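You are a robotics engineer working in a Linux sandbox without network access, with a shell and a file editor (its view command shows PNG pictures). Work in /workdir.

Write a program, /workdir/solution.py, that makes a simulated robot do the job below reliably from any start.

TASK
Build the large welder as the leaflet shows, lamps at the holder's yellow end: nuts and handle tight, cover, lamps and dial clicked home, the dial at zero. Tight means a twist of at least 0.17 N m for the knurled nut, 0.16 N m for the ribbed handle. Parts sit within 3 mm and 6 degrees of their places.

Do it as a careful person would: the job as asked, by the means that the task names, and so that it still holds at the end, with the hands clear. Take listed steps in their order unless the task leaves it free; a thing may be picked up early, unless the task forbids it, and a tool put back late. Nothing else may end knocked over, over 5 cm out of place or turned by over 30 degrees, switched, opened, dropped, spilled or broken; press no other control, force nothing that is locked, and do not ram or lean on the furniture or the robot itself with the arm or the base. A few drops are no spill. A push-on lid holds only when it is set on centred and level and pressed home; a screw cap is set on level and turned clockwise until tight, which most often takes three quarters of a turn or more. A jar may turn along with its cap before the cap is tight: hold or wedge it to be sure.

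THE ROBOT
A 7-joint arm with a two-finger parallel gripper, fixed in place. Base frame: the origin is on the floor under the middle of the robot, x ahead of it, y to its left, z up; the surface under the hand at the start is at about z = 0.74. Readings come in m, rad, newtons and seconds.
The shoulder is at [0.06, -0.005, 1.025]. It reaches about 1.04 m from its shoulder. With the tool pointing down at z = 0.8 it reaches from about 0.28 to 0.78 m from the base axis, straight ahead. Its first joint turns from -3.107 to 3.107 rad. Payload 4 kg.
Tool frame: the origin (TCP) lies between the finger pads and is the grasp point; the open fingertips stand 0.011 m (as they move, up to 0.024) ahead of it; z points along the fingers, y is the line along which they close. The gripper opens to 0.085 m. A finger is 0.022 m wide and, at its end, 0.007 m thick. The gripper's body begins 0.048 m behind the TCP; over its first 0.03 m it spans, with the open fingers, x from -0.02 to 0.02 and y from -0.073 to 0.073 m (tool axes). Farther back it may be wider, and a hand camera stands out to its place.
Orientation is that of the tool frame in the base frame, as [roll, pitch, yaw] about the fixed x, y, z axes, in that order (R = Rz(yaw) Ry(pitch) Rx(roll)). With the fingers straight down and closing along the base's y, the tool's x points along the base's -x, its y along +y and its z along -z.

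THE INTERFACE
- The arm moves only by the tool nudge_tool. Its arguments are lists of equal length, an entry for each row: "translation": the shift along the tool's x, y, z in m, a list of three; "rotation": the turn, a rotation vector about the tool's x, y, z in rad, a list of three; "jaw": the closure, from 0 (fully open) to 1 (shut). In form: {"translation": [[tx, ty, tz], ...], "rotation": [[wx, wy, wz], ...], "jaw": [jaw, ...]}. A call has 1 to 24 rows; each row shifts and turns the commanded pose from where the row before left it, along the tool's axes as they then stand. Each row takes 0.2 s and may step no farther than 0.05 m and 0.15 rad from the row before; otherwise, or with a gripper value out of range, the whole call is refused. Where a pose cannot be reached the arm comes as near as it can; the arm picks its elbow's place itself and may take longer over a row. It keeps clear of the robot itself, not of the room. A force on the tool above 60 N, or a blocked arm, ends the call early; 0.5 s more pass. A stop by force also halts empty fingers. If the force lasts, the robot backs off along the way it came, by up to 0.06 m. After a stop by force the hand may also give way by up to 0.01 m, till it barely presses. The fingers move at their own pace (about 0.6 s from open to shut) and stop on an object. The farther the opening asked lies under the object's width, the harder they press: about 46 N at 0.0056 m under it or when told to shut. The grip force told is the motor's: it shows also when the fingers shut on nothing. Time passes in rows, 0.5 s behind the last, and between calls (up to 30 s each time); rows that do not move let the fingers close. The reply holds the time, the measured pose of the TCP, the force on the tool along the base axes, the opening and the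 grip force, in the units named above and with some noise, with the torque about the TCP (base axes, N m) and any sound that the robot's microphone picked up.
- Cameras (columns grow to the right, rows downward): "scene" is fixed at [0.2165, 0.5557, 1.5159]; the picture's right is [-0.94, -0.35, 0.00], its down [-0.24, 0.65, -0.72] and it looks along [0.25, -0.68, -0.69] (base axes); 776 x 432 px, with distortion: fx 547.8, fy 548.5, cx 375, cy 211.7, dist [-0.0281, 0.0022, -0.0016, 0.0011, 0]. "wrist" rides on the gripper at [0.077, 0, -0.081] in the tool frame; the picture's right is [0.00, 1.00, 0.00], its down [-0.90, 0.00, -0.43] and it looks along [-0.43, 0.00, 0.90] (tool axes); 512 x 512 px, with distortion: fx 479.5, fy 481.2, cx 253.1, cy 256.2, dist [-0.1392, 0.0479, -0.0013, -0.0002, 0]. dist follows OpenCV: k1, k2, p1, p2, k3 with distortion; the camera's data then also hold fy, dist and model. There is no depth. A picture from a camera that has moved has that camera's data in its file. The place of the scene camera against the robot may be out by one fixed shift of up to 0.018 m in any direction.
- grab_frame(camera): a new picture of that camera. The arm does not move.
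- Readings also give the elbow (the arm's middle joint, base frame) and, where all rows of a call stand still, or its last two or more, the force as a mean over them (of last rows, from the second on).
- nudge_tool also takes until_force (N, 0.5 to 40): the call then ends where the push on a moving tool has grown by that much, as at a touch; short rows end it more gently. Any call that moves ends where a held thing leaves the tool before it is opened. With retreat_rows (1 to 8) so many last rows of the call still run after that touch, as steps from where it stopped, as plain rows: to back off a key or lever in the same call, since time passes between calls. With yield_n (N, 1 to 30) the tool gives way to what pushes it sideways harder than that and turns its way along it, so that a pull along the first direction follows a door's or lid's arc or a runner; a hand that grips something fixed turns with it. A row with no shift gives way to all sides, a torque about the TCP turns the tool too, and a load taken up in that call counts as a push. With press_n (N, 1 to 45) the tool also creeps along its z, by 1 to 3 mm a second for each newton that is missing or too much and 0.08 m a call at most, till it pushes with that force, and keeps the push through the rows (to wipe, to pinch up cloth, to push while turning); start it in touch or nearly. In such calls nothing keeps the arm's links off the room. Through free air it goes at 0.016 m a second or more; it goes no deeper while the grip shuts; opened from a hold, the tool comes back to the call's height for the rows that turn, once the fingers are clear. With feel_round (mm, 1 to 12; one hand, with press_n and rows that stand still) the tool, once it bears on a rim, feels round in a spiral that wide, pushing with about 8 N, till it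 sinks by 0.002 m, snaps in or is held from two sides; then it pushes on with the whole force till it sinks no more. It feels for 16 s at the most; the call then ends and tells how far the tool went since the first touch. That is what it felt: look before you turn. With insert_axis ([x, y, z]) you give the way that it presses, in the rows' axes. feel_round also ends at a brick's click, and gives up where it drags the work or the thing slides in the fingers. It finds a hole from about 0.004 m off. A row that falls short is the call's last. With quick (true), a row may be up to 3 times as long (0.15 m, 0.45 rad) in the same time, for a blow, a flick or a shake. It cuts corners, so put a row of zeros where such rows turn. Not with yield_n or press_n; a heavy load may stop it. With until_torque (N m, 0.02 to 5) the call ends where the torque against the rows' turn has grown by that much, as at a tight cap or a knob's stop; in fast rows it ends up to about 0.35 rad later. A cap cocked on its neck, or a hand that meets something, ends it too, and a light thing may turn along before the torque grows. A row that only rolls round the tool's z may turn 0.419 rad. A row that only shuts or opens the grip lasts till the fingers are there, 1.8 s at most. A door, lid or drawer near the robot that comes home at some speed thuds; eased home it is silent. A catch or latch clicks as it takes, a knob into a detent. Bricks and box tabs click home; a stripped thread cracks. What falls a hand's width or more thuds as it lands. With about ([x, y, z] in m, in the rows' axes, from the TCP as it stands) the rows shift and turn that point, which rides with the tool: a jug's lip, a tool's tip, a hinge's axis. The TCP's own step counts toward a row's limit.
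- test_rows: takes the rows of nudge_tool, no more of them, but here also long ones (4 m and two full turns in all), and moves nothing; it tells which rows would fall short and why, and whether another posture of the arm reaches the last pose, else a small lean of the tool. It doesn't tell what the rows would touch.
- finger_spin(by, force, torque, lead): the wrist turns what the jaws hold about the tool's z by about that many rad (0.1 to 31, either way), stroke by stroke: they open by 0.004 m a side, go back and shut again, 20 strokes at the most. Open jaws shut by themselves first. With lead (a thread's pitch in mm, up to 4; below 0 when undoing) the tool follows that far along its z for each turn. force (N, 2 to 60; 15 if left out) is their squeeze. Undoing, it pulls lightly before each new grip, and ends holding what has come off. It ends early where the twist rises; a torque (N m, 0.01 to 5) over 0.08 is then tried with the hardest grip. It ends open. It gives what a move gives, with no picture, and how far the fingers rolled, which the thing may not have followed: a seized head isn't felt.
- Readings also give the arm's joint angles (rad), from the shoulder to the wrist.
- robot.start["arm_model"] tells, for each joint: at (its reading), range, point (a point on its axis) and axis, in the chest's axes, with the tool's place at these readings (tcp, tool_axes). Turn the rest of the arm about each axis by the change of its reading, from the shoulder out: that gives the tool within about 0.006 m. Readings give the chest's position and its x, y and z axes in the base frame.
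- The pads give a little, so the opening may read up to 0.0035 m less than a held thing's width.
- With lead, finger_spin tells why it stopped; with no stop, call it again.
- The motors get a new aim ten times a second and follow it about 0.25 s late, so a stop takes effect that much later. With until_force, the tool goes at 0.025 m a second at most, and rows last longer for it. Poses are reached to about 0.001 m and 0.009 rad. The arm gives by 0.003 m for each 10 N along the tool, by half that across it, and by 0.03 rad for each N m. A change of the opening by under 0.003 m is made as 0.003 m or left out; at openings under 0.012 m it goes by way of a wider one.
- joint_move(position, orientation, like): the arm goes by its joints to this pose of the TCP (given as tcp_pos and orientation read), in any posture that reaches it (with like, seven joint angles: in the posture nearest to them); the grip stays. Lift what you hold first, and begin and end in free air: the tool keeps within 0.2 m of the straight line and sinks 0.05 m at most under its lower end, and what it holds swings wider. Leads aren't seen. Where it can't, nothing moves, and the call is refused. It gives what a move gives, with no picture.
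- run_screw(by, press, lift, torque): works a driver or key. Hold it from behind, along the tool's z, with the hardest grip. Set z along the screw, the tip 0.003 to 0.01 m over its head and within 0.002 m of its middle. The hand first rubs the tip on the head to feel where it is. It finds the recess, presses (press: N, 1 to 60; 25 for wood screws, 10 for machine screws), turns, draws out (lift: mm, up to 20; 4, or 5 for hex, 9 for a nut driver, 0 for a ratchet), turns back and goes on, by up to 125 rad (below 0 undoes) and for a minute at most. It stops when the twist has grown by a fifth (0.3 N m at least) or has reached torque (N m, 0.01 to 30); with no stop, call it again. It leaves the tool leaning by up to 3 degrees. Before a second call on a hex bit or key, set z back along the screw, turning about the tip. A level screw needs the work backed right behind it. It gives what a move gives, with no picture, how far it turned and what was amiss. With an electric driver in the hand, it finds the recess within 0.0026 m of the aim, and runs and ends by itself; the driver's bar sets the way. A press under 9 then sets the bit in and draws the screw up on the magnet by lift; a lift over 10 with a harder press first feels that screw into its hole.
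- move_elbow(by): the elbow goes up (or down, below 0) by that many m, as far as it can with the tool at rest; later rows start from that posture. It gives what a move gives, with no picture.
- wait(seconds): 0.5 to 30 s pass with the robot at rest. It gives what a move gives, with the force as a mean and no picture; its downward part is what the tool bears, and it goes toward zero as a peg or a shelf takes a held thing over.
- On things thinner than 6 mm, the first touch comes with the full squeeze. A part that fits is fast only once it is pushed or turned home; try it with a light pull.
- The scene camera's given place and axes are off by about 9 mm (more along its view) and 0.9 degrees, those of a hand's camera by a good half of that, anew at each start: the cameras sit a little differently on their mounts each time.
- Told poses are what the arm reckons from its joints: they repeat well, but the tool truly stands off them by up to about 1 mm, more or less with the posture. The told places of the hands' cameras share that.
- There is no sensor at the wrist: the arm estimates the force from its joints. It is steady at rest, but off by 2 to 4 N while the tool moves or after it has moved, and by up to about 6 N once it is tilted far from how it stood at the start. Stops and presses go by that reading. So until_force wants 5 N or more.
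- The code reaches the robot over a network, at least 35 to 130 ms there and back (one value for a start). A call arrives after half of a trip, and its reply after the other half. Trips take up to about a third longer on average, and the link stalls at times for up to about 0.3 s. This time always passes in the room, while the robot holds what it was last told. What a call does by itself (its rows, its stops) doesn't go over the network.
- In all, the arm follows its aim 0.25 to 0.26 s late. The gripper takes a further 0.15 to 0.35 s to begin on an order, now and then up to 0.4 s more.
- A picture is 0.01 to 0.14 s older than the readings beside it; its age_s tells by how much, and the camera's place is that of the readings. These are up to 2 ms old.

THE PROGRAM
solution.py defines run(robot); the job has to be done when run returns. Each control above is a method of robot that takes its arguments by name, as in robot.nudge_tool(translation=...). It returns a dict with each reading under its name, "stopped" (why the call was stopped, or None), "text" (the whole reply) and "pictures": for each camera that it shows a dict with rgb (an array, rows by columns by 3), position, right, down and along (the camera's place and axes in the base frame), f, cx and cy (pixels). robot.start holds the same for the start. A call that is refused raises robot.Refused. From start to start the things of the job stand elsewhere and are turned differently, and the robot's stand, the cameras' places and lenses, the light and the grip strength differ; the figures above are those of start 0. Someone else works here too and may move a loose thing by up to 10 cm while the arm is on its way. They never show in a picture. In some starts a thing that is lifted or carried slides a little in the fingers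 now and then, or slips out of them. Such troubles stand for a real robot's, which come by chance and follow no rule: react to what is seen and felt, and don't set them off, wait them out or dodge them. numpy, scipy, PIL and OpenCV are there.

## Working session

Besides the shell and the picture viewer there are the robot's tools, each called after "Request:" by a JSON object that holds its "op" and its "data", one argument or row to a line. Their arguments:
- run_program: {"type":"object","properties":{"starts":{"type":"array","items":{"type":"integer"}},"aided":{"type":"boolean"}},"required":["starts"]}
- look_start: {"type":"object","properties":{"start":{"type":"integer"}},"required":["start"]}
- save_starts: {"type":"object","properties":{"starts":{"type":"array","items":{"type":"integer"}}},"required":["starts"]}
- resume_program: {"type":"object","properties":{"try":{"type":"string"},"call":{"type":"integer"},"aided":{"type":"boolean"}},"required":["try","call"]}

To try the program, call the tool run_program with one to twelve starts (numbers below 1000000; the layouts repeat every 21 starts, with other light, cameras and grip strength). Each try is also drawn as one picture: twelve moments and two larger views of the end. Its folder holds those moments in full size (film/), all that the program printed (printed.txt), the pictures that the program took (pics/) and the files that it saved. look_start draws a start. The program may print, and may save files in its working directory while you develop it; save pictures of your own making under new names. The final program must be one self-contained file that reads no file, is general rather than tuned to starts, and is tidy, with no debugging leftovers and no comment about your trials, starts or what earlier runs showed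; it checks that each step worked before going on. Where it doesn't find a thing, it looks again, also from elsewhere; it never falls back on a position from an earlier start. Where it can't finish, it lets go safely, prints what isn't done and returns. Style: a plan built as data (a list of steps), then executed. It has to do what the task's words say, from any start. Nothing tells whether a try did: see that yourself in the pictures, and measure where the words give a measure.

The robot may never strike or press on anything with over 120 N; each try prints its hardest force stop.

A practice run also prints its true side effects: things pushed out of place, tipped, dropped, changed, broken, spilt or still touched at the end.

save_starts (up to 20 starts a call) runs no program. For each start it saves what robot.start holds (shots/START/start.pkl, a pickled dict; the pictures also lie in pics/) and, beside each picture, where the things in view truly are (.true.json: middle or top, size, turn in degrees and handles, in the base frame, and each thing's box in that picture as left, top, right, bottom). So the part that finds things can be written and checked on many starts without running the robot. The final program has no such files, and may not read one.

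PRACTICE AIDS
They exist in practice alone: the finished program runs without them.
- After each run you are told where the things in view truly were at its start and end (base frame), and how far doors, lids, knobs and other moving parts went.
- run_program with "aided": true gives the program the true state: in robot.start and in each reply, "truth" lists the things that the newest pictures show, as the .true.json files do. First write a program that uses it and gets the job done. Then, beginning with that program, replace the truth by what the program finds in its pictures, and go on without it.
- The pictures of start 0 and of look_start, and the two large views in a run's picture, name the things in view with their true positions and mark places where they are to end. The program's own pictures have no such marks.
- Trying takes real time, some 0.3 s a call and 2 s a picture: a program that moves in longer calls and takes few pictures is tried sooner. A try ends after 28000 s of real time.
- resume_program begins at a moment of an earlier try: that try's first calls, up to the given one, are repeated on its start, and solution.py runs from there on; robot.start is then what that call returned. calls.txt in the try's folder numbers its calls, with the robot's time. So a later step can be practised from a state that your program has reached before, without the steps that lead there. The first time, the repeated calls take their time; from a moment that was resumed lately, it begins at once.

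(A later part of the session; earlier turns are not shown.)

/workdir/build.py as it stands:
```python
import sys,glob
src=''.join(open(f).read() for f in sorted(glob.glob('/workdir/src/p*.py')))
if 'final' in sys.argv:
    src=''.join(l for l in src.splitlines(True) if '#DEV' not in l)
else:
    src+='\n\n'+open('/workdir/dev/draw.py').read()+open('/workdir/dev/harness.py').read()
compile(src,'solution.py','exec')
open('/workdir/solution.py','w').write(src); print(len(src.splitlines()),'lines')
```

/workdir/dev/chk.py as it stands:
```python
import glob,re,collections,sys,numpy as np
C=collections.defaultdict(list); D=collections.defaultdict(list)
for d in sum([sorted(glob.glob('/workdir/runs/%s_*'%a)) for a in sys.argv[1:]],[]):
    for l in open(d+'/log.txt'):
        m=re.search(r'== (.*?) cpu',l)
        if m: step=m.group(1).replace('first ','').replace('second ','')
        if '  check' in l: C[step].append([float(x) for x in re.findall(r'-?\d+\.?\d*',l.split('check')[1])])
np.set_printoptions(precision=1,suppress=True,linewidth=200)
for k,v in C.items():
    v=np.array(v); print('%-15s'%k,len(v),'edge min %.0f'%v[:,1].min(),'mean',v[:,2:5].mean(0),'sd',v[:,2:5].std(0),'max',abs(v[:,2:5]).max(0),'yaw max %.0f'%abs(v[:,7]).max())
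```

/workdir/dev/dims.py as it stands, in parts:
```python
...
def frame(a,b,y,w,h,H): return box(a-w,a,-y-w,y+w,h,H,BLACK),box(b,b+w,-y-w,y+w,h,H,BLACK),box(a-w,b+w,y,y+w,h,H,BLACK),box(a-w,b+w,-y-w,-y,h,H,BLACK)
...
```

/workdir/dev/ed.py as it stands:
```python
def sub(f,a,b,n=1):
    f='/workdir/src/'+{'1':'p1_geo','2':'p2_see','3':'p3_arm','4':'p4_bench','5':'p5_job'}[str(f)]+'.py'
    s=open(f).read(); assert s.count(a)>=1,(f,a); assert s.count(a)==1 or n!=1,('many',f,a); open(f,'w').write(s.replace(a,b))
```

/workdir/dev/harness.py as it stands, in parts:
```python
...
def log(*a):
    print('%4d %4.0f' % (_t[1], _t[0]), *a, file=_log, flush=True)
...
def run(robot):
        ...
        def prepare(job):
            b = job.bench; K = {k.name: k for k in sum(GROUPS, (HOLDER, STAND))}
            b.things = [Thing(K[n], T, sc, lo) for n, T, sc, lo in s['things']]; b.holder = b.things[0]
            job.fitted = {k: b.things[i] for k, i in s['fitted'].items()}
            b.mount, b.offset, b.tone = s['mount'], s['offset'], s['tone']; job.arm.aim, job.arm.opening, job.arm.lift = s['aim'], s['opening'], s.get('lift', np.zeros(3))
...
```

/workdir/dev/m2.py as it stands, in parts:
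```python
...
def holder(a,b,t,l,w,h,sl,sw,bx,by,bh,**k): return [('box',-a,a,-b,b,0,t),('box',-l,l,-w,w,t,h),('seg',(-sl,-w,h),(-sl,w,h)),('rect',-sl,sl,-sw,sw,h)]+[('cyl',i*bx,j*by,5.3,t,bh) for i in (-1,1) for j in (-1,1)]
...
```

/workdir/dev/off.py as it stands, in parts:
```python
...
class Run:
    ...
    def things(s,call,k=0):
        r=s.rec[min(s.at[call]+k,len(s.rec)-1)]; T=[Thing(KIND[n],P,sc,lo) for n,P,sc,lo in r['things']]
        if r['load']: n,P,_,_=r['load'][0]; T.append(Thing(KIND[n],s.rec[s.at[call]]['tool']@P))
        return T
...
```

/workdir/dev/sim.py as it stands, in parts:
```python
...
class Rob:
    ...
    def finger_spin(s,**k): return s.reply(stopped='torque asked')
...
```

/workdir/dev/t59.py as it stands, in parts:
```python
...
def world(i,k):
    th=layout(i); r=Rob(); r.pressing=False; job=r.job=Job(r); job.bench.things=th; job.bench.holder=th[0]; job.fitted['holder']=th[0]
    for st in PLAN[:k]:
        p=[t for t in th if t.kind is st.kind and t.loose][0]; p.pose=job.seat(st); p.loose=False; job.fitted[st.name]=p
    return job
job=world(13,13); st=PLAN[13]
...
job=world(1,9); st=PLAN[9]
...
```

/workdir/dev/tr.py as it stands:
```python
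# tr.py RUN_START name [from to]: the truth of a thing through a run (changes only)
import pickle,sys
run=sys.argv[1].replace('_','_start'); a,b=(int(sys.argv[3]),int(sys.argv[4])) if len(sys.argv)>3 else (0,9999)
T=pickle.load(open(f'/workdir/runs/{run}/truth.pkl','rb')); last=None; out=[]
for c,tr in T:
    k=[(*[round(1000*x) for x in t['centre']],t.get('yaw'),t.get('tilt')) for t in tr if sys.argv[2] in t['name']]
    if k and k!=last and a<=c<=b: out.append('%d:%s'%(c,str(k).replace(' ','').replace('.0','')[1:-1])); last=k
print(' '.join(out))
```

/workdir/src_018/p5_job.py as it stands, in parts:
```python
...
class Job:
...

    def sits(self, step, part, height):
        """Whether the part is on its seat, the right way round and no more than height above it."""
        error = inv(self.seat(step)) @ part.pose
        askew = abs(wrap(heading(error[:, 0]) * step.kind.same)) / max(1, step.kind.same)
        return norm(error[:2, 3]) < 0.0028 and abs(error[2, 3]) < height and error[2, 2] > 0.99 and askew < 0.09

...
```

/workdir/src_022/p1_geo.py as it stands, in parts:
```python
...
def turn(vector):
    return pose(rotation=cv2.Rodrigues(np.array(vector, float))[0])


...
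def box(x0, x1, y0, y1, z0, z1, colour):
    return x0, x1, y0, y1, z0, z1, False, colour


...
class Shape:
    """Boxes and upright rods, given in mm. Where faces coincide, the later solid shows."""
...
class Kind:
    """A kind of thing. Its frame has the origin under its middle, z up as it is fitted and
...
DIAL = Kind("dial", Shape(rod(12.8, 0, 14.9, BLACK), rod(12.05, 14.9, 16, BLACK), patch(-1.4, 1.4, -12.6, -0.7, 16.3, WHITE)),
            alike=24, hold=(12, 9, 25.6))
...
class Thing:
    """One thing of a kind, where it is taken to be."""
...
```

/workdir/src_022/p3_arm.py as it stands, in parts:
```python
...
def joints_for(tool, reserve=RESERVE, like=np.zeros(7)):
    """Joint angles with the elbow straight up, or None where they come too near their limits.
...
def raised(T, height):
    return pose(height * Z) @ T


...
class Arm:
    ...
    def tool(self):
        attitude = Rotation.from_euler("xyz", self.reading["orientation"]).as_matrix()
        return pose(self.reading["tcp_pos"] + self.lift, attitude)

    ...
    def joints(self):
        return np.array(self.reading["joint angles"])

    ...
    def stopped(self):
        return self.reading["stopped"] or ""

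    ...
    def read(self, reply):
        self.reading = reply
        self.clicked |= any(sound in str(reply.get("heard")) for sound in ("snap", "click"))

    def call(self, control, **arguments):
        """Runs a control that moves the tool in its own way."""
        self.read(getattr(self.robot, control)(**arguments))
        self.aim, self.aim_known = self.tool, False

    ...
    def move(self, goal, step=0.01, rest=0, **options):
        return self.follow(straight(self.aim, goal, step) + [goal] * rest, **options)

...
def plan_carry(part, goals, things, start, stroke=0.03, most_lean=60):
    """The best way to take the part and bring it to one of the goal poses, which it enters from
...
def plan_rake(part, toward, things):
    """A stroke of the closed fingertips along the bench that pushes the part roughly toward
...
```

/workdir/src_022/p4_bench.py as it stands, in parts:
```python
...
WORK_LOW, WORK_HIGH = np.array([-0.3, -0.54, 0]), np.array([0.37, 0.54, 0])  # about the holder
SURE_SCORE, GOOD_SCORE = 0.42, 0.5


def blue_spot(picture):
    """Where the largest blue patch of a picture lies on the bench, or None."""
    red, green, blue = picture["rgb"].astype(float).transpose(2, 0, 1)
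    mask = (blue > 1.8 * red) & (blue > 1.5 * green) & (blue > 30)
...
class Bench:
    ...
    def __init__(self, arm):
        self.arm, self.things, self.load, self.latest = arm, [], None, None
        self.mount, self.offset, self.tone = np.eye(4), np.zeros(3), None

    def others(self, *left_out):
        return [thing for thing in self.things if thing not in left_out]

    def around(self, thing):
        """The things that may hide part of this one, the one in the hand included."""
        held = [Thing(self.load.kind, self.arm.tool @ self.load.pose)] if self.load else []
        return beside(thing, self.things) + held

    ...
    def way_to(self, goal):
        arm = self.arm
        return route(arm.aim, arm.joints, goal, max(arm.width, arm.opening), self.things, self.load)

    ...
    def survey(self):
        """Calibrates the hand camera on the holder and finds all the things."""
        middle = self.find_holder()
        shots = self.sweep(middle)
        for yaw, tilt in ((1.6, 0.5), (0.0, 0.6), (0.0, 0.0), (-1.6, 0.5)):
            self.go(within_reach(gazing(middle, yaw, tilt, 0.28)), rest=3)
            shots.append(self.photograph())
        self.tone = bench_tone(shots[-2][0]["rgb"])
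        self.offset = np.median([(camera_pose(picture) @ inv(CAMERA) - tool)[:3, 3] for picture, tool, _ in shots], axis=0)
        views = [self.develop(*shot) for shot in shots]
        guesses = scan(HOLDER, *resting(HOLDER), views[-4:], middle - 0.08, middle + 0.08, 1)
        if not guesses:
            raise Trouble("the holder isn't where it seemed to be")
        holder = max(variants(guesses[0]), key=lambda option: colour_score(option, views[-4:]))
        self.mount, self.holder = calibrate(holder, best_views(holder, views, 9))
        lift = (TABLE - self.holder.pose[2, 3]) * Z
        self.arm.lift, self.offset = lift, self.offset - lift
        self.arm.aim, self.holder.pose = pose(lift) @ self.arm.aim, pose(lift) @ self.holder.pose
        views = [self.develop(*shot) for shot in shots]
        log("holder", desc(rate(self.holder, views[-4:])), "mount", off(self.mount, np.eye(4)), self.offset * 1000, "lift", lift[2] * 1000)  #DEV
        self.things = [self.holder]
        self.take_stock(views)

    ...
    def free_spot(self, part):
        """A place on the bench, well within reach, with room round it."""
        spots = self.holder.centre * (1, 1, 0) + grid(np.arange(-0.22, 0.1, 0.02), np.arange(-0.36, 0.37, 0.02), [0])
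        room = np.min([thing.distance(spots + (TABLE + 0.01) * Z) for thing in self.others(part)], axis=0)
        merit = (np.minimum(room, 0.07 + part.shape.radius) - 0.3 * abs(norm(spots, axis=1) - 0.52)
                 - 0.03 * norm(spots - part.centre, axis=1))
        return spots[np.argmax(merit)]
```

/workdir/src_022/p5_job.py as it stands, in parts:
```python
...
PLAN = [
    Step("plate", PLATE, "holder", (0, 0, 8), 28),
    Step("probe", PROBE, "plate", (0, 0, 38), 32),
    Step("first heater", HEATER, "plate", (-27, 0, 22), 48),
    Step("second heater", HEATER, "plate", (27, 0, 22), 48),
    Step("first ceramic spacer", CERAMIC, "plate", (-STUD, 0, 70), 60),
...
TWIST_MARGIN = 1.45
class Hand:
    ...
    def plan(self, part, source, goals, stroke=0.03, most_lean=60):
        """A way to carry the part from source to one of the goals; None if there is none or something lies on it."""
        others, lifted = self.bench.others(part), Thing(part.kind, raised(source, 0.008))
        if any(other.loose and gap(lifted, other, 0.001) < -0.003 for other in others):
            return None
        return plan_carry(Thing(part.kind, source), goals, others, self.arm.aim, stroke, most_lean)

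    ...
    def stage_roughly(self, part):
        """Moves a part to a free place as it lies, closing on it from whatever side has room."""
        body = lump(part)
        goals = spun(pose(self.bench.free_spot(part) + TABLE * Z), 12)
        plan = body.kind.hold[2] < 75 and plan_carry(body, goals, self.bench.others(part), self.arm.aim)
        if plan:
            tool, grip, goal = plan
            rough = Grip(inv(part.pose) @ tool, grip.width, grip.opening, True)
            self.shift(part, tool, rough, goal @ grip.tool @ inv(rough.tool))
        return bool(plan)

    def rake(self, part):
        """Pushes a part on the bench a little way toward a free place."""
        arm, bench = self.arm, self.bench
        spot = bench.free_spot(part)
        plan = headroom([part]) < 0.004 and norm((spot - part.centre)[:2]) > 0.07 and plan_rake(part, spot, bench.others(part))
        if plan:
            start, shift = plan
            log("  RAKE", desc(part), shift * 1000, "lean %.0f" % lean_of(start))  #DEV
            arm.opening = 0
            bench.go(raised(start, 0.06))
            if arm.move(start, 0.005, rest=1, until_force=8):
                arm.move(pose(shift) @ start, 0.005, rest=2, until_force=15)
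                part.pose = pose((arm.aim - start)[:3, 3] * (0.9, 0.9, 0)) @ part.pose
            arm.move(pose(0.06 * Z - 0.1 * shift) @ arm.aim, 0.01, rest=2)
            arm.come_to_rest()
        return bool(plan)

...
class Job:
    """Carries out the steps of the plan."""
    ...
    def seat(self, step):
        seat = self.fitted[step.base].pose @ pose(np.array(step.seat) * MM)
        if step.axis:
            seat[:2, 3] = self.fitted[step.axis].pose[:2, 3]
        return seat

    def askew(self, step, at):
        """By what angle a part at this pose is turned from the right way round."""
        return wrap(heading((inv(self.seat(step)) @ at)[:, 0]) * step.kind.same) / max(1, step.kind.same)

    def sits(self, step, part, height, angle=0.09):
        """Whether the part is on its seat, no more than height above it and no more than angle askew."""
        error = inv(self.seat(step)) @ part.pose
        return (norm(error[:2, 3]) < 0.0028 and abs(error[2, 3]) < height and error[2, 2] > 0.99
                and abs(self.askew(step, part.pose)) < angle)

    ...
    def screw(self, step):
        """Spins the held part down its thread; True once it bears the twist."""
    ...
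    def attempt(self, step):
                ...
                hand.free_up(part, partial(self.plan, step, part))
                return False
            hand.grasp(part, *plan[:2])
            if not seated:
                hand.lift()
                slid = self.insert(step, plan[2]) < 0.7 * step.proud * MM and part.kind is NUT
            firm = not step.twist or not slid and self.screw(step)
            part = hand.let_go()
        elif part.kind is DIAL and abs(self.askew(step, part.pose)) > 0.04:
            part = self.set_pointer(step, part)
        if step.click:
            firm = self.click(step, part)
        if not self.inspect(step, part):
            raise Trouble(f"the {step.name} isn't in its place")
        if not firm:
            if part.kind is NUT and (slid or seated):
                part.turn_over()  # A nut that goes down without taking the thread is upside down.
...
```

```bash
cd /workdir/dev; export OMP_NUM_THREADS=1 OPENBLAS_NUM_THREADS=1; python3 - <<'EOF'
from ed import sub
sub(4,'''SURE_SCORE, GOOD_SCORE = 0.42, 0.5
''','''SURE_SCORE, GOOD_SCORE = 0.42, 0.5

# Other people's work stands beyond both ends of the work area; the hand keeps above it. In the holder's frame.
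NEXT_DOOR = (Kind("next door", Shape(box(-850, -482, -100, 240, 0, 42, BENCH))),
             Kind("next door", Shape(box(630, 900, -100, 300, 0, 120, BENCH))))
''')
sub(4,'''        self.arm, self.things, self.load, self.latest = arm, [], None, None
''','''        self.arm, self.things, self.bounds, self.load, self.latest = arm, [], [], None, None
''')
sub(4,'''    def around(self, thing):
''','''    def obstacles(self, *left_out):
        return self.others(*left_out) + self.bounds

    def around(self, thing):
''')
sub(4,"max(arm.width, arm.opening), self.things, self.load)","max(arm.width, arm.opening), self.obstacles(), self.load)")
sub(4,'''        self.things = [self.holder]
''','''        self.things, self.bounds = [self.holder], [Thing(kind, self.holder.pose, loose=False) for kind in NEXT_DOOR]
''')
sub(4,"np.arange(-0.36, 0.37, 0.02)","np.arange(-0.36, 0.29, 0.02)")
sub(5,"others, lifted = self.bench.others(part),","others, lifted = self.bench.obstacles(part),")
sub(5,"plan_carry(body, goals, self.bench.others(part),","plan_carry(body, goals, self.bench.obstacles(part),")
sub(5,"plan_rake(part, spot, bench.others(part))","plan_rake(part, spot, bench.obstacles(part))")
sub(5,'''    def sits(self, step, part, height, angle=0.09):
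        """Whether the part is on its seat, no more than height above it and no more than angle askew."""
''','''    def sits(self, step, part, height):
        """Whether the part is on its seat, the right way round and no more than height above it."""
''')
sub(5,"and abs(self.askew(step, part.pose)) < angle)","and abs(self.askew(step, part.pose)) < (0.05 if part.kind is DIAL else 0.09))")
sub(5,"elif part.kind is DIAL and abs(self.askew(step, part.pose)) > 0.04:","elif part.kind is DIAL:")
for f in ('sim.py','t58.py','t59.py'):
    s=open(f).read(); s=s.replace("job.bench.holder=th[0];","job.bench.holder=th[0]; job.bench.bounds=[Thing(k,th[0].pose,loose=False) for k in NEXT_DOOR];"); open(f,'w').write(s)
s=open('harness.py').read(); s=s.replace("b.holder = b.things[0]\n","b.holder = b.things[0]; b.bounds = [Thing(k, b.holder.pose, loose=False) for k in NEXT_DOOR]\n"); open('harness.py','w').write(s); open('harness_clean.py','w').write(s)
EOF
grep -n "sits(" ../src/p5_job.py
nohup python3 sim.py 7 3 0 1 2 4 5 6 8 9 10 11 12 13 14 15 16 17 18 19 > s1.txt 2>&1 &
cd ..; cat > solution.py <<'EOF'
import numpy as np
def show(r):
    cov = [(t['name'][-6:], [round(1000 * x, 1) for x in t['centre']], t.get('yaw'), t.get('tilt')) for t in r.get('truth') or [] if 'cover' in t['name'] or 'handle' in t['name']]
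    print(round(r['t'], 1), r.get('fingers rolled'), r.get('strokes'), r.get('heard'), r['stopped'], np.round(np.array(r['tcp_pos']) * 1000, 1), np.round(r['orientation'], 3),
          np.round(r['wrist_force'], 1), np.round(r['wrist_torque'], 2), round(r['gripper_width'], 4), cov)
def run(robot):
    show(robot.start)
    r = robot.finger_spin(by=20, lead=0.15, torque=1.45 * 0.16, force=20); show(r); print(r['text'][-700:])
    robot.grab_frame(camera='wrist')
EOF
```

```text
309:    def sits(self, step, part, height):
416:        in_place = edge_score(seen, views, others) > 0.45 and self.sits(step, seen, 0.0027)
431:        seated, slid, firm = arm.clicked or self.sits(step, part, step.proud * MM + 0.002), False, True
```

Request:
{"op": "resume_program", "data": {
  "try": "022_start45",
  "call": 763,
  "aided": true
}}

```text
start 45: the program ran to its end; ended at 1686 s after 2 calls; force stops 0; side effects: lw grip is still touched; picture: runs/023_start45/film.png
truly, at the start (base frame, m): large heating plate middle [0.585, 0.025, 0.805], turned -90.0 degrees; cartridge heater middle [0.465, -0.164, 0.772], turned 46.0 degrees; cartridge heater middle [0.449, 0.268, 0.772], turned 16.0 degrees; temperature probe middle [0.355, -0.045, 0.764], turned -162.0 degrees; ceramic spacer middle [0.745, 0.006, 0.752], turned -49.0 degrees; short spacer middle [0.574, 0.18, 0.747], turned -78.0 degrees; ceramic spacer middle [0.52, -0.049, 0.752], turned 161.0 degrees; short spacer middle [0.365, -0.184, 0.747], turned -130.0 degrees; heat shield middle [0.465, 0.054, 0.747], turned 158.0 degrees; mounting flange middle [0.465, -0.374, 0.747], turned -158.0 degrees; long-spindle thermostat middle [0.615, -0.472, 0.759], turned 35.0 degrees; finned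 cooler middle [0.46, -0.238, 0.748], turned -170.0 degrees; knurled nut middle [0.442, -0.457, 0.746], turned -81.0 degrees; knurled nut middle [0.66, -0.542, 0.746], turned -84.0 degrees; large welder cover middle [0.692, -0.351, 0.76], turned -71.0 degrees; red panel lamp middle [0.753, -0.039, 0.748], turned -42.0 degrees
truly, at the end (base frame, m): large heating plate middle [0.55, -0.191, 0.813], turned -90.0 degrees; ceramic spacer middle [0.55, -0.134, 0.83], turned 131.0 degrees; heat shield middle [0.55, -0.191, 0.836], turned 89.0 degrees; mounting flange middle [0.55, -0.19, 0.865], turned -90.0 degrees; large welder cover middle [0.552, -0.198, 0.896], turned -88.0 degrees; red panel lamp middle [0.564, -0.139, 0.908], turned 51.0 degrees; white panel lamp middle [0.536, -0.14, 0.909], turned 85.0 degrees; ribbed handle middle [0.555, -0.224, 0.952], turned 121.0 degrees; leaflet middle [0.88, -0.092, 0.873], turned -91.0 degrees
1637.5 None None None None [ 551.3 -214.3  961.4] [-3.136  0.    -0.513] [-3.  -0.1  1.6] [-0.02 -0.38 -0.13] 0.0338 [(' cover', [550.0, -190.0, 886.0], -89.0, 0)]
1686.1 4.119 8 pop it has come off its thread and is still held [ 549.7 -212.7  959.4] [-3.126  0.017 -1.051] [-1.7  1.2  2.1] [-0.06 -0.2  -0.12] 0.0399 [(' cover', [552.0, -198.0, 896.0], -88.0, 3)]
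t: 1686.1
tcp_pos: [0.5497, -0.2127, 0.9594]
orientation: [-3.126, 0.017, -1.051]
wrist_force: [-1.7, 1.2, 2.1]
wrist_torque: [-0.06, -0.2, -0.12]
gripper_width: 0.0399
gripper_force: 38.2
joint angles: [0.18, 0.885, 1.312, 1.33, -0.862, 1.548, -0.009]
elbow: [0.386, 0.0491, 1.2872]
chest position: [0.0001, -0.0001, 1.0248]
chest axes: [[1.0, 0.0, 0.0], [0.0, 1.0, 0.0], [0.0, 0.0, 1.0]]
heard: pop
fingers rolled: 4.119
strokes: 8
stopped: it has come off its thread and is still held
```

```bash
cd /workdir/dev; for d in ../runs/022_start*; do echo "$(basename $d)"; grep -B1 finger_spin $d/joints.txt | grep -v '^--' | tail -$( [ $d = ../runs/022_start45 ] && echo 5 || echo 3) | cut -d' ' -f3- | tr -d ' ' | tr '\n' ' '; echo; done; grep -B1 finger_spin ../runs/022_start45/joints.txt | head -9; cat s1.txt
```

```text
022_start24
[] [0.03,0.72,0.86,1.31,-0.54,1.37,-3.01] [-0.1,0.64,0.57,1.31,-0.36,1.29,-1.88] 
022_start27
[] [0.19,0.68,0.92,1.41,-0.53,1.31,-2.99] [-0.0,0.6,0.55,1.38,-0.31,1.26,-1.7] 
022_start42
[] [0.2,0.72,0.8,1.27,-0.51,1.34,-2.99] [0.06,0.66,0.5,1.27,-0.31,1.28,-1.82] 
022_start43
[] [-0.08,0.74,0.83,1.23,-0.52,1.38,-2.81] [-0.21,0.7,0.57,1.21,-0.35,1.34,-1.79] 
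022_start45
[] [0.18,0.89,1.32,1.32,-0.86,1.55,-0.02] [0.18,0.89,1.32,1.32,-0.86,1.55,-0.02] [0.18,0.89,1.32,1.32,-0.86,1.55,-0.02] [0.18,0.89,1.32,1.32,-0.86,1.55,-0.02] 
022_start46
[] [-0.08,0.73,0.83,1.25,-0.54,1.36,-2.79] [-0.2,0.68,0.56,1.25,-0.36,1.3,-1.77] 
022_start47
[] [0.06,0.71,0.9,1.33,-0.56,1.36,-3.0] [-0.1,0.64,0.59,1.32,-0.36,1.29,-1.84] 
022_start48
[] [0.17,0.68,0.91,1.39,-0.55,1.33,-2.99] [-0.01,0.6,0.55,1.39,-0.32,1.25,-1.69] 
022_start49
[] [-0.08,0.75,0.84,1.23,-0.54,1.38,-2.77] [-0.2,0.69,0.58,1.23,-0.37,1.32,-1.76] 
022_start51
[] [0.12,0.77,0.85,1.2,-0.56,1.4,-2.91] [-0.02,0.7,0.55,1.2,-0.35,1.32,-1.77] 
022_start54
[] [-0.14,0.85,0.79,0.99,-0.57,1.5,-2.88] [-0.43,0.78,0.09,0.97,-0.07,1.4,0.05] 
022_start55
[] [0.34,0.66,0.99,1.47,-0.56,1.29,-3.06] [0.13,0.57,0.61,1.45,-0.33,1.23,-1.8] 
454 grab_frame []
455 finger_spin [0.31, 0.79, 1.02, 1.54, -0.69, 1.21, -2.93]
456 finger_spin [0.28, 0.76, 0.97, 1.54, -0.66, 1.2, -2.96]
457 finger_spin [0.08, 0.66, 0.6, 1.52, -0.41, 1.09, -1.72]
--
500 grab_frame []
501 finger_spin [0.0, 0.81, 0.88, 1.38, -0.62, 1.24, -2.92]
502 finger_spin [0.01, 0.83, 0.92, 1.37, -0.65, 1.26, -2.91]
503 finger_spin [-0.1, 0.76, 0.68, 1.36, -0.47, 1.19, -2.02]
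7 88s 2777 2nut:stage(knur); white l:stage; red lam:stage; handle:stage; handle:stage
3 78s 2848 room:stage(cool); room:stage(whit); 2nut:stage(knur); white l:stage; red lam:stage; handle:stage
0 85s 2877 room:stage(cool); room:stage(ther); 2nut:stage(knur); white l:stage; red lam:stage; handle:stage; handle:stage
1 89s 2595 2short :stage(red ); 1nut:stage(knur); red lam:stage; handle:stage
2 63s 2633 1nut:stage(knur); dial:stage; white l:stage; handle:stage
4 86s 2735 1nut:stage(knur); white l:stage; red lam:stage; handle:stage
5 118s 2703 white l:stage; red lam:stageR; red lam:stage; handle:stage
6 77s 2675 room:stage(cool); white l:stage; red lam:stage; handle:stage
8 79s 2723 2nut:stage(knur); white l:stage; red lam:stage; handle:stage
9 75s 2908 room:stage(cool); room:stage(ther); white l:stage; red lam:stage; handle:stage; handle:stage
10 73s 2741 cooler:stage; white l:stage; red lam:stage; handle:stage
11 74s 2652 1nut:stage(knur); white l:stage; red lam:stage; handle:stage
12 79s 2796 1nut:stage(knur); white l:stage; red lam:stage; handle:stage; handle:stage
13 71s 2636 white l:stage; red lam:stage; handle:stage; handle:stage
14 66s 2750 1nut:stage(knur); white l:stage; red lam:stage; handle:stage
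15 106s 2770 white l:stage; red lam:stage; red lam:stage; handle:stage; handle:stage
16 89s 2869 2nut:stage(knur); dial:stage; white l:stage; red lam:stage; handle:stage; handle:stage
17 61s 2764 1nut:stage(knur); white l:stage; handle:stage; handle:stage
18 59s 2582 white l:stageR; white l:stage; handle:stage
19 77s 2673 white l:stage; red lam:stage; handle:stage
```

```bash
cd /workdir; cat > solution.py <<'EOF'
import numpy as np
def show(r):
    cov = [([round(1000 * x) for x in t['centre']], t.get('yaw'), t.get('tilt')) for t in r.get('truth') or [] if 'cover' in t['name']]
    print(round(r['t'], 1), r.get('fingers rolled'), r.get('strokes'), r.get('heard'), r['stopped'], np.round(np.array(r['tcp_pos']) * 1000, 1), np.round(r['orientation'], 3),
          np.round(r['wrist_force'], 1), np.round(r['wrist_torque'], 2), round(r['gripper_width'], 4), np.round(r['joint angles'], 2), cov)
def run(robot):
    show(robot.start)
    for by in (0.4, 0.8, 1.6, 3.2):
        r = robot.finger_spin(by=by, lead=0.15, torque=1.45 * 0.16, force=20); show(r)
        if r.get('heard'): break
EOF
```

```text
(no output)
```

Request:
{"op": "resume_program", "data": {
  "try": "022_start45",
  "call": 763,
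  "aided": true
}}

```text
start 45: the program ran to its end; ended at 1675 s after 4 calls; force stops 0; side effects: none; picture: runs/024_start45/film.png
truly, at the start (base frame, m): large heating plate middle [0.585, 0.025, 0.805], turned -90.0 degrees; cartridge heater middle [0.465, -0.164, 0.772], turned 46.0 degrees; cartridge heater middle [0.449, 0.268, 0.772], turned 16.0 degrees; temperature probe middle [0.355, -0.045, 0.764], turned -162.0 degrees; ceramic spacer middle [0.745, 0.006, 0.752], turned -49.0 degrees; short spacer middle [0.574, 0.18, 0.747], turned -78.0 degrees; ceramic spacer middle [0.52, -0.049, 0.752], turned 161.0 degrees; short spacer middle [0.365, -0.184, 0.747], turned -130.0 degrees; heat shield middle [0.465, 0.054, 0.747], turned 158.0 degrees; mounting flange middle [0.465, -0.374, 0.747], turned -158.0 degrees; long-spindle thermostat middle [0.615, -0.472, 0.759], turned 35.0 degrees; finned cooler middle [0.46, -0.238, 0.748], turned -170.0 degrees; knurled nut middle [0.442, -0.457, 0.746], turned -81.0 degrees; knurled nut middle [0.66, -0.542, 0.746], turned -84.0 degrees; large welder cover middle [0.692, -0.351, 0.76], turned -71.0 degrees; red panel lamp middle [0.753, -0.039, 0.748], turned -42.0 degrees
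truly, at the end (base frame, m): large heating plate middle [0.55, -0.19, 0.813], turned -91.0 degrees; ceramic spacer middle [0.55, -0.134, 0.83], turned 131.0 degrees; heat shield middle [0.55, -0.19, 0.836], turned 89.0 degrees; mounting flange middle [0.55, -0.19, 0.865], turned -90.0 degrees; large welder cover middle [0.55, -0.19, 0.886], turned -90.0 degrees; red panel lamp middle [0.564, -0.131, 0.896], turned 49.0 degrees; white panel lamp middle [0.536, -0.131, 0.896], turned 83.0 degrees; heat dial middle [0.55, -0.163, 0.902], turned -90.0 degrees; ribbed handle middle [0.55, -0.214, 0.943], turned 32.0 degrees; leaflet middle [0.88, -0.092, 0.873], turned -91.0 degrees
1637.5 None None None None [ 551.3 -214.3  961.5] [-3.136  0.    -0.513] [-3.  -0.1  1.6] [-0.02 -0.38 -0.13] 0.0338 [-0.52  0.61 -0.19  1.29  0.11  1.25 -0.18] [([550, -190, 886], -89.0, 0)]
1642.6 0.401 1 None None [ 551.5 -214.4  961.4] [-3.138  0.    -0.911] [-1.9  0.8  2.2] [-0.27 -0.17 -0.14] 0.0505 [-0.44  0.6  -0.04  1.3   0.02  1.24 -0.51] [([550, -190, 886], -89.0, 0)]
1648.7 0.803 1 None None [ 551.5 -214.7  961.3] [ 3.142  0.    -1.716] [-1.9  0.   2.5] [-0.05 -0.27 -0.29] 0.0505 [-0.29  0.6   0.22  1.3  -0.13  1.25 -1.2 ] [([550, -190, 886], -89.0, 0)]
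1656.2 1.606 2 None None [ 551.4 -214.2  961.3] [3.133e+00 2.000e-03 2.967e+00] [-1.7 -0.6  2. ] [ 0.01 -0.18 -0.18] 0.0505 [-0.04  0.66  0.69  1.31 -0.42  1.31 -2.58] [([550, -190, 886], -90.0, 0)]
1675.0 3.194 2 None None [ 551.5 -214.3  961.2] [3.134 0.005 2.939] [-1.7  0.5  0.8] [-0.1  -0.28 -0.11] 0.0505 [-0.01  0.67  0.75  1.32 -0.47  1.32 -2.58] [([550, -190, 886], -90.0, 0)]
```

```bash
cd /workdir/dev; python3 - <<'EOF'
from ed import sub
sub(5,'''        """Spins the held part down its thread; True once it bears the twist."""
        arm = self.arm
        for _ in range(4):
            arm.call("finger_spin", by=20, lead=0.15, torque=TWIST_MARGIN * step.twist, force=20)
            log("  spin", arm.reading["fingers rolled"], arm.stopped, arm.tool[2, 3], arm.reading["wrist_torque"])  #DEV
            if "torque asked" in arm.stopped:
                log("   ", arm.reading["text"][:400].replace("\\n", " | "))  #DEV
                return True
        return False
''','''        """Spins the held part down its thread; True once it bears the twist from a fresh grip, too.
        The strokes keep to the middle of the wrist's range, since the tool strays near its end."""
        arm, start = self.arm, self.arm.tool
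        spin = joints_for(start, -0.2)[6]
        wound, stroke = start @ turn((spin - STROKE / 2) * Z), np.clip(spin + STROKE / 2, 0.5, STROKE)
        for _ in range(21):
            arm.call("finger_spin", by=float(stroke), lead=step.lead, torque=TWIST_MARGIN * step.twist, force=20)
            tight, arm.opening, stroke = "torque asked" in arm.stopped, arm.width, STROKE
            log("  spin", arm.reading["fingers rolled"], arm.reading["strokes"], arm.stopped[-25:], (arm.tool - start)[:3, 3] * 1000, np.round(arm.joints[[2, 6]], 2).tolist(), "%.1f" % (arm.width * 1000))  #DEV
            if tight and arm.reading["fingers rolled"] < 0.5 or arm.stopped and not tight:
                return tight
            arm.move(raised(wound, (arm.aim - wound)[2, 3]), 0.02, rest=2)
        return False
''')
sub(5,'''TWIST_MARGIN = 1.45
''','''TWIST_MARGIN, STROKE = 1.45, 2.6
''')
sub(5,'''    home, or screwed to a twist in N m, first stands about proud mm above its seat."""''','''    home, or screwed to a twist in N m with the hand sinking by lead mm a turn, first stands about
    proud mm above its seat."""''')
sub(5,'''    twist: float = 0.0
''','''    twist: float = 0.0
    lead: float = 0.0
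''')
sub(5,'proud=6, twist=0.17)','proud=6, twist=0.17, lead=0.15)',2)
sub(5,'proud=6, twist=0.16)','proud=6, twist=0.16, lead=1.5)')
EOF
cd ..; python3 build.py; cat >> solution.py <<'EOF'
def _run(robot):
    job = Job(robot); job.arm.opening = 0
    print(job.screw(PLAN[-1]))
EOF
```

```text
2027 lines
```

Request:
{"op": "resume_program", "data": {
  "try": "022_start45",
  "call": 763,
  "aided": true
}}

```text
start 45: the program ran to its end; ended at 1761 s after 17 calls; force stops 0; side effects: none; picture: runs/025_start45/film.png
truly, at the start (base frame, m): large heating plate middle [0.585, 0.025, 0.805], turned -90.0 degrees; cartridge heater middle [0.465, -0.164, 0.772], turned 46.0 degrees; cartridge heater middle [0.449, 0.268, 0.772], turned 16.0 degrees; temperature probe middle [0.355, -0.045, 0.764], turned -162.0 degrees; ceramic spacer middle [0.745, 0.006, 0.752], turned -49.0 degrees; short spacer middle [0.574, 0.18, 0.747], turned -78.0 degrees; ceramic spacer middle [0.52, -0.049, 0.752], turned 161.0 degrees; short spacer middle [0.365, -0.184, 0.747], turned -130.0 degrees; heat shield middle [0.465, 0.054, 0.747], turned 158.0 degrees; mounting flange middle [0.465, -0.374, 0.747], turned -158.0 degrees; long-spindle thermostat middle [0.615, -0.472, 0.759], turned 35.0 degrees; finned cooler middle [0.46, -0.238, 0.748], turned -170.0 degrees; knurled nut middle [0.442, -0.457, 0.746], turned -81.0 degrees; knurled nut middle [0.66, -0.542, 0.746], turned -84.0 degrees; large welder cover middle [0.692, -0.351, 0.76], turned -71.0 degrees; red panel lamp middle [0.753, -0.039, 0.748], turned -42.0 degrees
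truly, at the end (base frame, m): large heating plate middle [0.55, -0.191, 0.813], turned -90.0 degrees; ceramic spacer middle [0.549, -0.134, 0.83], turned 131.0 degrees; heat shield middle [0.55, -0.191, 0.836], turned 90.0 degrees; mounting flange middle [0.55, -0.19, 0.865], turned -89.0 degrees; large welder cover middle [0.55, -0.19, 0.886], turned -89.0 degrees; red panel lamp middle [0.563, -0.131, 0.896], turned 50.0 degrees; white panel lamp middle [0.535, -0.131, 0.896], turned 84.0 degrees; heat dial middle [0.549, -0.163, 0.902], turned -89.0 degrees; ribbed handle middle [0.55, -0.214, 0.941], turned 17.0 degrees; leaflet middle [0.88, -0.092, 0.873], turned -91.0 degrees
True
```

```bash
cd /workdir; cat runs/025_start45/log.txt; cat runs/025_start45/joints.txt | head -8; cd dev; python3 tr.py 025_45 cover
```

```text
   1 1644   spin 1.204 2  [ 0.1 -0.5 -0.3] [0.22, -1.2] 50.5
   3 1658   spin 2.601 2  [-0.1  0.2 -0.6] [0.34, -1.14] 49.0
   5 1671   spin 2.601 2  [-0.4 -0.4 -1.7] [0.4, -1.11] 50.5
   7 1685   spin 2.601 2  [-0.7  0.1 -1.8] [0.41, -1.11] 50.5
   9 1698   spin 2.601 2  [-0.4  0.3 -2.7] [0.41, -1.11] 49.0
  11 1711   spin 2.601 2  [-0.4 -0.3 -3.6] [0.42, -1.1] 50.5
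  13 1725   spin 2.601 2  [-0.5  0.1 -3.7] [0.42, -1.1] 50.5
  15 1746   spin 1.606 3 e to the torque asked for [-1.3 -0.1 -4.3] [0.03, 0.37] 49.8
  17 1761   spin 0.035 2 e to the torque asked for [ 0.4  0.2 -3.9] [-0.18, 1.12] 49.0
  17 1761 END cpu 1
1 finger_spin [-0.29, 0.6, 0.22, 1.3, -0.13, 1.25, -1.2]
2 nudge_tool [-0.63, 0.64, -0.38, 1.28, 0.23, 1.26, 1.13]
3 finger_spin [-0.22, 0.61, 0.34, 1.31, -0.21, 1.25, -1.14]
4 nudge_tool [-0.56, 0.63, -0.27, 1.28, 0.16, 1.26, 1.18]
5 finger_spin [-0.2, 0.62, 0.4, 1.31, -0.25, 1.27, -1.11]
6 nudge_tool [-0.54, 0.61, -0.22, 1.3, 0.14, 1.24, 1.19]
7 finger_spin [-0.18, 0.62, 0.41, 1.31, -0.24, 1.26, -1.11]
8 nudge_tool [-0.54, 0.61, -0.22, 1.3, 0.12, 1.23, 1.21]
1:(550,-190,886,-89,0) 3:(550,-190,886,-90,0) 15:(550,-190,886,-89,0)
```

```bash
cd /workdir/dev; grep -h "EXTRA heard" ../runs/0[12]*/log.txt | awk '{$1="";$2="";print}' | sort | uniq -c; grep -l "heard.*pop" ../runs/0[12]*/log.txt; python3 s.py 022 46 "second nut" 1 | grep -vE "rebase" | cut -c1-130 | head -24; sed -n 455,470p ../runs/022_start46/joints.txt
```

```text
      1   EXTRA heard pop
    128   EXTRA heard snap
     10   EXTRA heard thud
../runs/022_start45/log.txt
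 435 == second nut cpu 111 [-0.39, 0.79, 0.04, 0.94, 0.04, 1.56, 0.42]
 439 seen cooler (498.3 -510.6 747.6) yaw -165.2 lean 0.0 s 0.89 [0.3 -0.1 0.5 | 0 0 1] [88.7 16.7 49.2 18.8]
 439 seen knurled nut (519.3 -452.9 747.1) yaw 0.0 lean 0.0 s 0.89 [0.3 -0.2 1.1 | 0 0 0] 
 441 last 0.94 e0.78 [-0.1 0.2 0.0 | 0 0 0] lean 0
 444 gripped 22.1/21.8 41N [-0.6 -0.0 -0.1 | -2 -1 1]
 445 hand [-0.8 -0.0 -0.0 | 0 0 0] skew [ 1.1 -0. -1.4] e 0.79
 448 hand [-0.0 0.0 -0.1 e 0.79
 448 base [-0.0 0.1 0.0 | 0 -0 -0] arm [0.2 0.2 0.1 | 1 4 -2]
 450 hand [-0.0 0.0 0.0 e 0.80
 450 base [0.1 0.1 0.0 | 0 -0 1] arm [0.0 0.2 0.4 | 1 3 -1]
 453 down 5.4 [0.6 0.3 5.4 | 2 1 -1] [-0.6 3. -0.6]
 455 spin 15.882 0.8965497337374067 [-0.11, 0.12, -0.04]
 456 spin 15.708 0.8964497337374067 [-0.28, 0.09, -0.1]
 457 spin 5.829 the twist at the wrist rose to the torque asked for 0.8973497337374067 [-0.35, 0.17, -0.04]
 457 t: 1104.7 | tcp_pos: [0.5491, -0.2962, 0.8971] | orientation: [-3.137, -0.002, 2.828] | wrist_force: [0.1, 2.5, -0.3] | mean 
 460 EXTRA out of reach, approached as far as the arm can row 8 (row 8: joint 6, 7 at its end (1 is at the shoulder); short by 0.0
 460 STOP [21.1 -36.1 -12.4 | -403 72 1779] [ 0.2 1.9 -0.9]
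 461 EXTRA out of reach, approached as far as the arm can row 1 (row 1: joint 6, 7 at its end (1 is at the shoulder); short by 0.0
 461 STOP [-1.5 0.1 -141.7 | 0 -0 0] [-0.1 2.1 0. ]
 462 EXTRA out of reach, approached as far as the arm can row 1 (row 1: joint 6, 7 at its end (1 is at the shoulder); short by 0.0
 462 STOP [-2.0 -0.2 -130.1 | -1 -13 10] [-0.3 1.5 0. ]
 463 EXTRA out of reach, approached as far as the arm can row 1 (row 1: joint 6, 7 at its end (1 is at the shoulder); short by 0.0
 463 STOP [-1.7 0.1 -119.5 | -0 0 -0] [-0.9 1.9 -1. ]
 464 EXTRA out of reach, approached as far as the arm can row 1 (row 1: joint 6, 7 at its end (1 is at the shoulder); short by 0.0
455 finger_spin [-0.13, 0.86, 0.87, 1.26, -0.65, 1.31, -2.85]
456 finger_spin [-0.13, 0.86, 0.87, 1.26, -0.65, 1.3, -2.86]
457 finger_spin [-0.16, 0.84, 0.79, 1.27, -0.58, 1.27, -2.51]
458 nudge_tool [-0.16, 0.84, 0.79, 1.27, -0.58, 1.27, -2.51]
459 nudge_tool [-0.16, 0.79, 0.81, 1.2, -0.55, 1.37, -2.54]
460 nudge_tool [-0.04, 1.24, 1.84, 1.32, -1.47, 2.05, -3.06]
461 nudge_tool [-0.04, 1.23, 1.85, 1.31, -1.46, 2.06, -3.06]
462 nudge_tool [-0.04, 1.19, 1.83, 1.3, -1.43, 2.05, -3.05]
463 nudge_tool [-0.05, 1.18, 1.83, 1.29, -1.42, 2.06, -3.06]
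464 nudge_tool [-0.04, 1.15, 1.82, 1.28, -1.4, 2.05, -3.06]
465 nudge_tool [-0.04, 1.13, 1.83, 1.27, -1.38, 2.06, -3.05]
466 nudge_tool [-0.04, 1.1, 1.81, 1.25, -1.36, 2.05, -3.07]
467 joint_move [-0.46, 0.09, 0.09, 1.61, -0.01, 1.44, 0.02]
468 nudge_tool [-0.73, 0.35, -0.11, 1.83, -0.38, 0.63, 0.9]
469 grab_frame []
470 nudge_tool [-0.38, 0.78, 0.06, 0.95, 0.02, 1.54, 0.42]
```

```bash
cd /workdir/dev; python3 s.py 022 51 dial 1 | grep -E "seen|SOUGHT|STAGE|TROU|last" | cut -c1-120; python3 s.py 022 27 cover 1 | grep -E "seen|SOUGHT|STAGE|TROU|last|STOP" | cut -c1-120; python3 s.py 022 55 thermostat 1 | grep -vE "rebase" | cut -c1-110 | tail -22; python3 chk.py 022 | tail -22
```

```text
 572 seen dial (650.0 -477.0 748.0) yaw 59.0 lean 0.0 s 0.79 [0.4 -0.1 -0.1 | 0 0 -1] 
 572 SOUGHT dial (650.0 -477.1 746.6) yaw 68.1 lean 178.5 s 0.88
 572 STAGE dial (439.7 -279.8 752.8) yaw -90.0 lean 90.0 s 0.00 
 574 last 0.93 e0.81 [-0.9 0.1 -0.7 | 16 -31 2] lean 59
 590 seen dial (440.2 -278.9 753.3) yaw 89.3 lean 89.8 s 0.71 [-0.2 -15.6 0.9 | -366 -0 3108] [70.9 61.4]
 590 STAGE dial (439.7 -279.8 748.1) yaw -30.0 lean 0.0 s 0.00 
 592 last 1.07 e0.81 [-0.0 1.7 0.7 | -21 -119 2] lean 45
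 608 seen dial (440.4 -279.9 748.3) yaw -31.3 lean 0.4 s 0.83 [0.2 0.2 0.0 | 0 -0 -21] 
 610 last 0.93 e0.78 [-0.1 0.1 0.0 | -0 0 -0] lean 0
 564 seen cover (610.4 -388.9 759.7) yaw -50.5 lean 0.0 s 0.79 [-0.2 0.1 0.1 | 0 0 -2] [79.3 42. ]
 564 SOUGHT cover (610.5 -388.9 748.4) yaw 129.5 lean 179.7 s 0.89
 564 STAGE cover (390.1 -340.3 814.8) yaw 0.0 lean 90.0 s 0.00 
 566 last 0.94 e0.81 [-0.3 0.3 0.5 | -4 8 -1] lean 45
 583 seen cover (389.5 -340.7 814.8) yaw 0.2 lean 90.2 s 0.65 [-0.3 -0.2 0.1 | -3 2 3] [63.6 22.3]
 583 STAGE cover (330.1 -400.3 759.6) yaw -120.0 lean 0.0 s 0.00 
 585 last 0.45 e0.60 [-0.3 -0.4 -0.6 | 2 6 8] lean 45
 591 STOP stopped in row 16: the held thing left the tool; the commanded pose is [2.3 16.8 86.4 | 35 173 -13] [-0.4 -2.2
 591 TROUBLE the hand was stopped on its way
 598 seen cover (331.5 -383.2 759.3) yaw -0.2 lean 0.0 s 0.04 [-0.1 0.1 -0.3 | 0 0 -3] [3.4 3.1]
 598 SOUGHT cover (278.8 -367.5 767.8) yaw -13.7 lean 90.5 s 0.55
 602 seen cover (279.1 -367.3 768.8) yaw -13.6 lean 90.1 s 0.61 [0.3 0.2 -0.4 | -3 -6 2] [61.2 19. ]
 606 seen cover (279.1 -367.4 768.9) yaw -13.6 lean 90.2 s 0.63 [0.0 -0.1 -0.1 | 1 1 0] [62.2 18.8]
 606 STAGE cover (330.1 -400.3 814.8) yaw -60.0 lean 90.0 s 0.00 
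 608 last 1.32 e0.73 [-0.1 0.1 -0.2 | 1 -4 -1] lean 30
 628 seen cover (331.1 -400.2 815.2) yaw 125.3 lean 89.7 s 0.27 [20.9 -32.9 -0.1 | 15 21 -3050] [35.1 13.5]
 628 SOUGHT cover (336.1 -395.7 814.6) yaw 128.5 lean 90.0 s 0.90
 628 STAGE cover (330.1 -400.3 759.6) yaw 60.0 lean 0.0 s 0.00 
 631 last 0.63 e0.69 [0.1 0.1 0.5 | 4 1 7] lean 30
 652 seen cover (330.7 -400.7 759.8) yaw 59.9 lean 0.5 s 0.78 [0.3 0.2 -0.3 | 0 -0 0] [78.1 41. ]
 654 last 0.89 e0.71 [-0.2 -0.1 0.0 | 0 0 0] lean 1
 370 == thermostat cpu 81 [-0.11, 0.68, 0.09, 1.16, -0.03, 1.46, 0.19]
 374 seen thermostat (645.1 -486.6 759.4) yaw -58.0 lean 0.0 s 0.72 [0.5 0.2 0.4 | 0 0 1] [72.3 19.1 53.6 19. 
 376 last 0.55 e0.74 [-0.2 0.1 0.0 | 0 0 10] lean 15
 379 gripped 22.8/23.0 36N [0.5 -0.1 -0.3 | 0 3 1]
 380 hand [-0.1 0.1 0.0 | 0 0 0] skew [-0.6 -0. 0.7] e 0.74
 383 hand [-0.0 0.0 0.2 e 0.75
 383 base [-0.0 -0.0 0.0 | 0 -0 -0] arm [0.0 0.0 -0.4 | 0 0 1]
 385 hand [0.0 0.0 0.0 e 0.75
 385 base [0.1 -0.1 0.0 | 0 0 1] arm [0.2 -0.1 -0.4 | -0 -0 1]
 388 down 3.7 [2.6 -0.0 3.7 | -0 -13 4] [0.5 0.3 0.6]
 390 FELT [4.4 -0.5 3.6 | 2 -19 -15] [1.5 0.5 6. ] 
 395 hand [0.0 -0.0 -0.1 e 0.75
 395 base [0.1 -0.3 0.0 | 0 0 1] arm [-0.3 -0.1 -0.3 | 1 -1 -3]
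 397 hand [0.0 -0.0 -0.0 e 0.74
 397 base [0.2 -0.3 0.0 | 0 -0 0] arm [-0.1 -0.0 0.0 | 1 -1 2]
 400 down 2.3 [1.2 -0.1 2.3 | 2 -5 -3] [-1.3 0.1 7.1]
 402 FELT [1.5 0.0 -0.5 | 2 -3 32] [-4.7 2.3 8.8] 
 410 check [78.5 75.4] [0.1 0.2 0.2 | 0 -0 34]
plate           12 edge min 71 mean [-0.1  0.4  0. ] sd [0.5 0.3 0.2] max [0.9 0.8 0.3] yaw max 3
probe           12 edge min 74 mean [ 0.2  0.4 -0. ] sd [0.2 0.2 0.3] max [0.5 0.6 0.6] yaw max 0
heater          24 edge min 65 mean [0.2 0.4 0. ] sd [0.2 0.3 0.4] max [0.5 0.8 0.8] yaw max 0
ceramic spacer  24 edge min 67 mean [0.2 0.5 0.2] sd [0.3 0.4 0.3] max [0.8 1.  0.9] yaw max 0
heat shield     12 edge min 76 mean [-0.   0.6  0.1] sd [0.3 0.3 0.3] max [0.6 1.1 0.7] yaw max 8
short spacer    24 edge min 76 mean [ 0.   0.4 -0. ] sd [0.3 0.3 0.3] max [0.7 0.9 0.7] yaw max 0
flange          12 edge min 76 mean [0.1 0.3 0. ] sd [0.3 0.3 0.2] max [0.8 0.9 0.4] yaw max 7
nut             33 edge min 76 mean [-0.1 -0.2  0.3] sd [0.3 0.4 0.3] max [0.7 1.2 0.9] yaw max 0
thermostat      12 edge min 67 mean [0.1 0.  0.4] sd [0.3 0.4 0.5] max [0.8 0.6 1.3] yaw max 34
cooler          12 edge min 76 mean [-0.4  0.2  0.7] sd [0.5 0.3 0.2] max [1.1 0.6 1. ] yaw max 23
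cover           12 edge min 80 mean [-0.1 -0.  -0.1] sd [0.1 0.2 0.2] max [0.2 0.3 0.6] yaw max 3
dial            13 edge min 78 mean [-0.3 -0.2  0. ] sd [0.4 0.7 0.2] max [1.2 1.7 0.3] yaw max 144
white lamp      12 edge min 60 mean [ 0.1  0.1 -0.6] sd [0.1 0.1 0.7] max [0.2 0.4 1.6] yaw max 0
red lamp        12 edge min 62 mean [ 0.3  0.1 -0.1] sd [0.1 0.1 0.5] max [0.5 0.3 1. ] yaw max 0
handle          12 edge min 41 mean [-0.  -0.1  7.5] sd [ 0.1  0.3 25.6] max [ 0.2  0.6 92.5] yaw max 0
```

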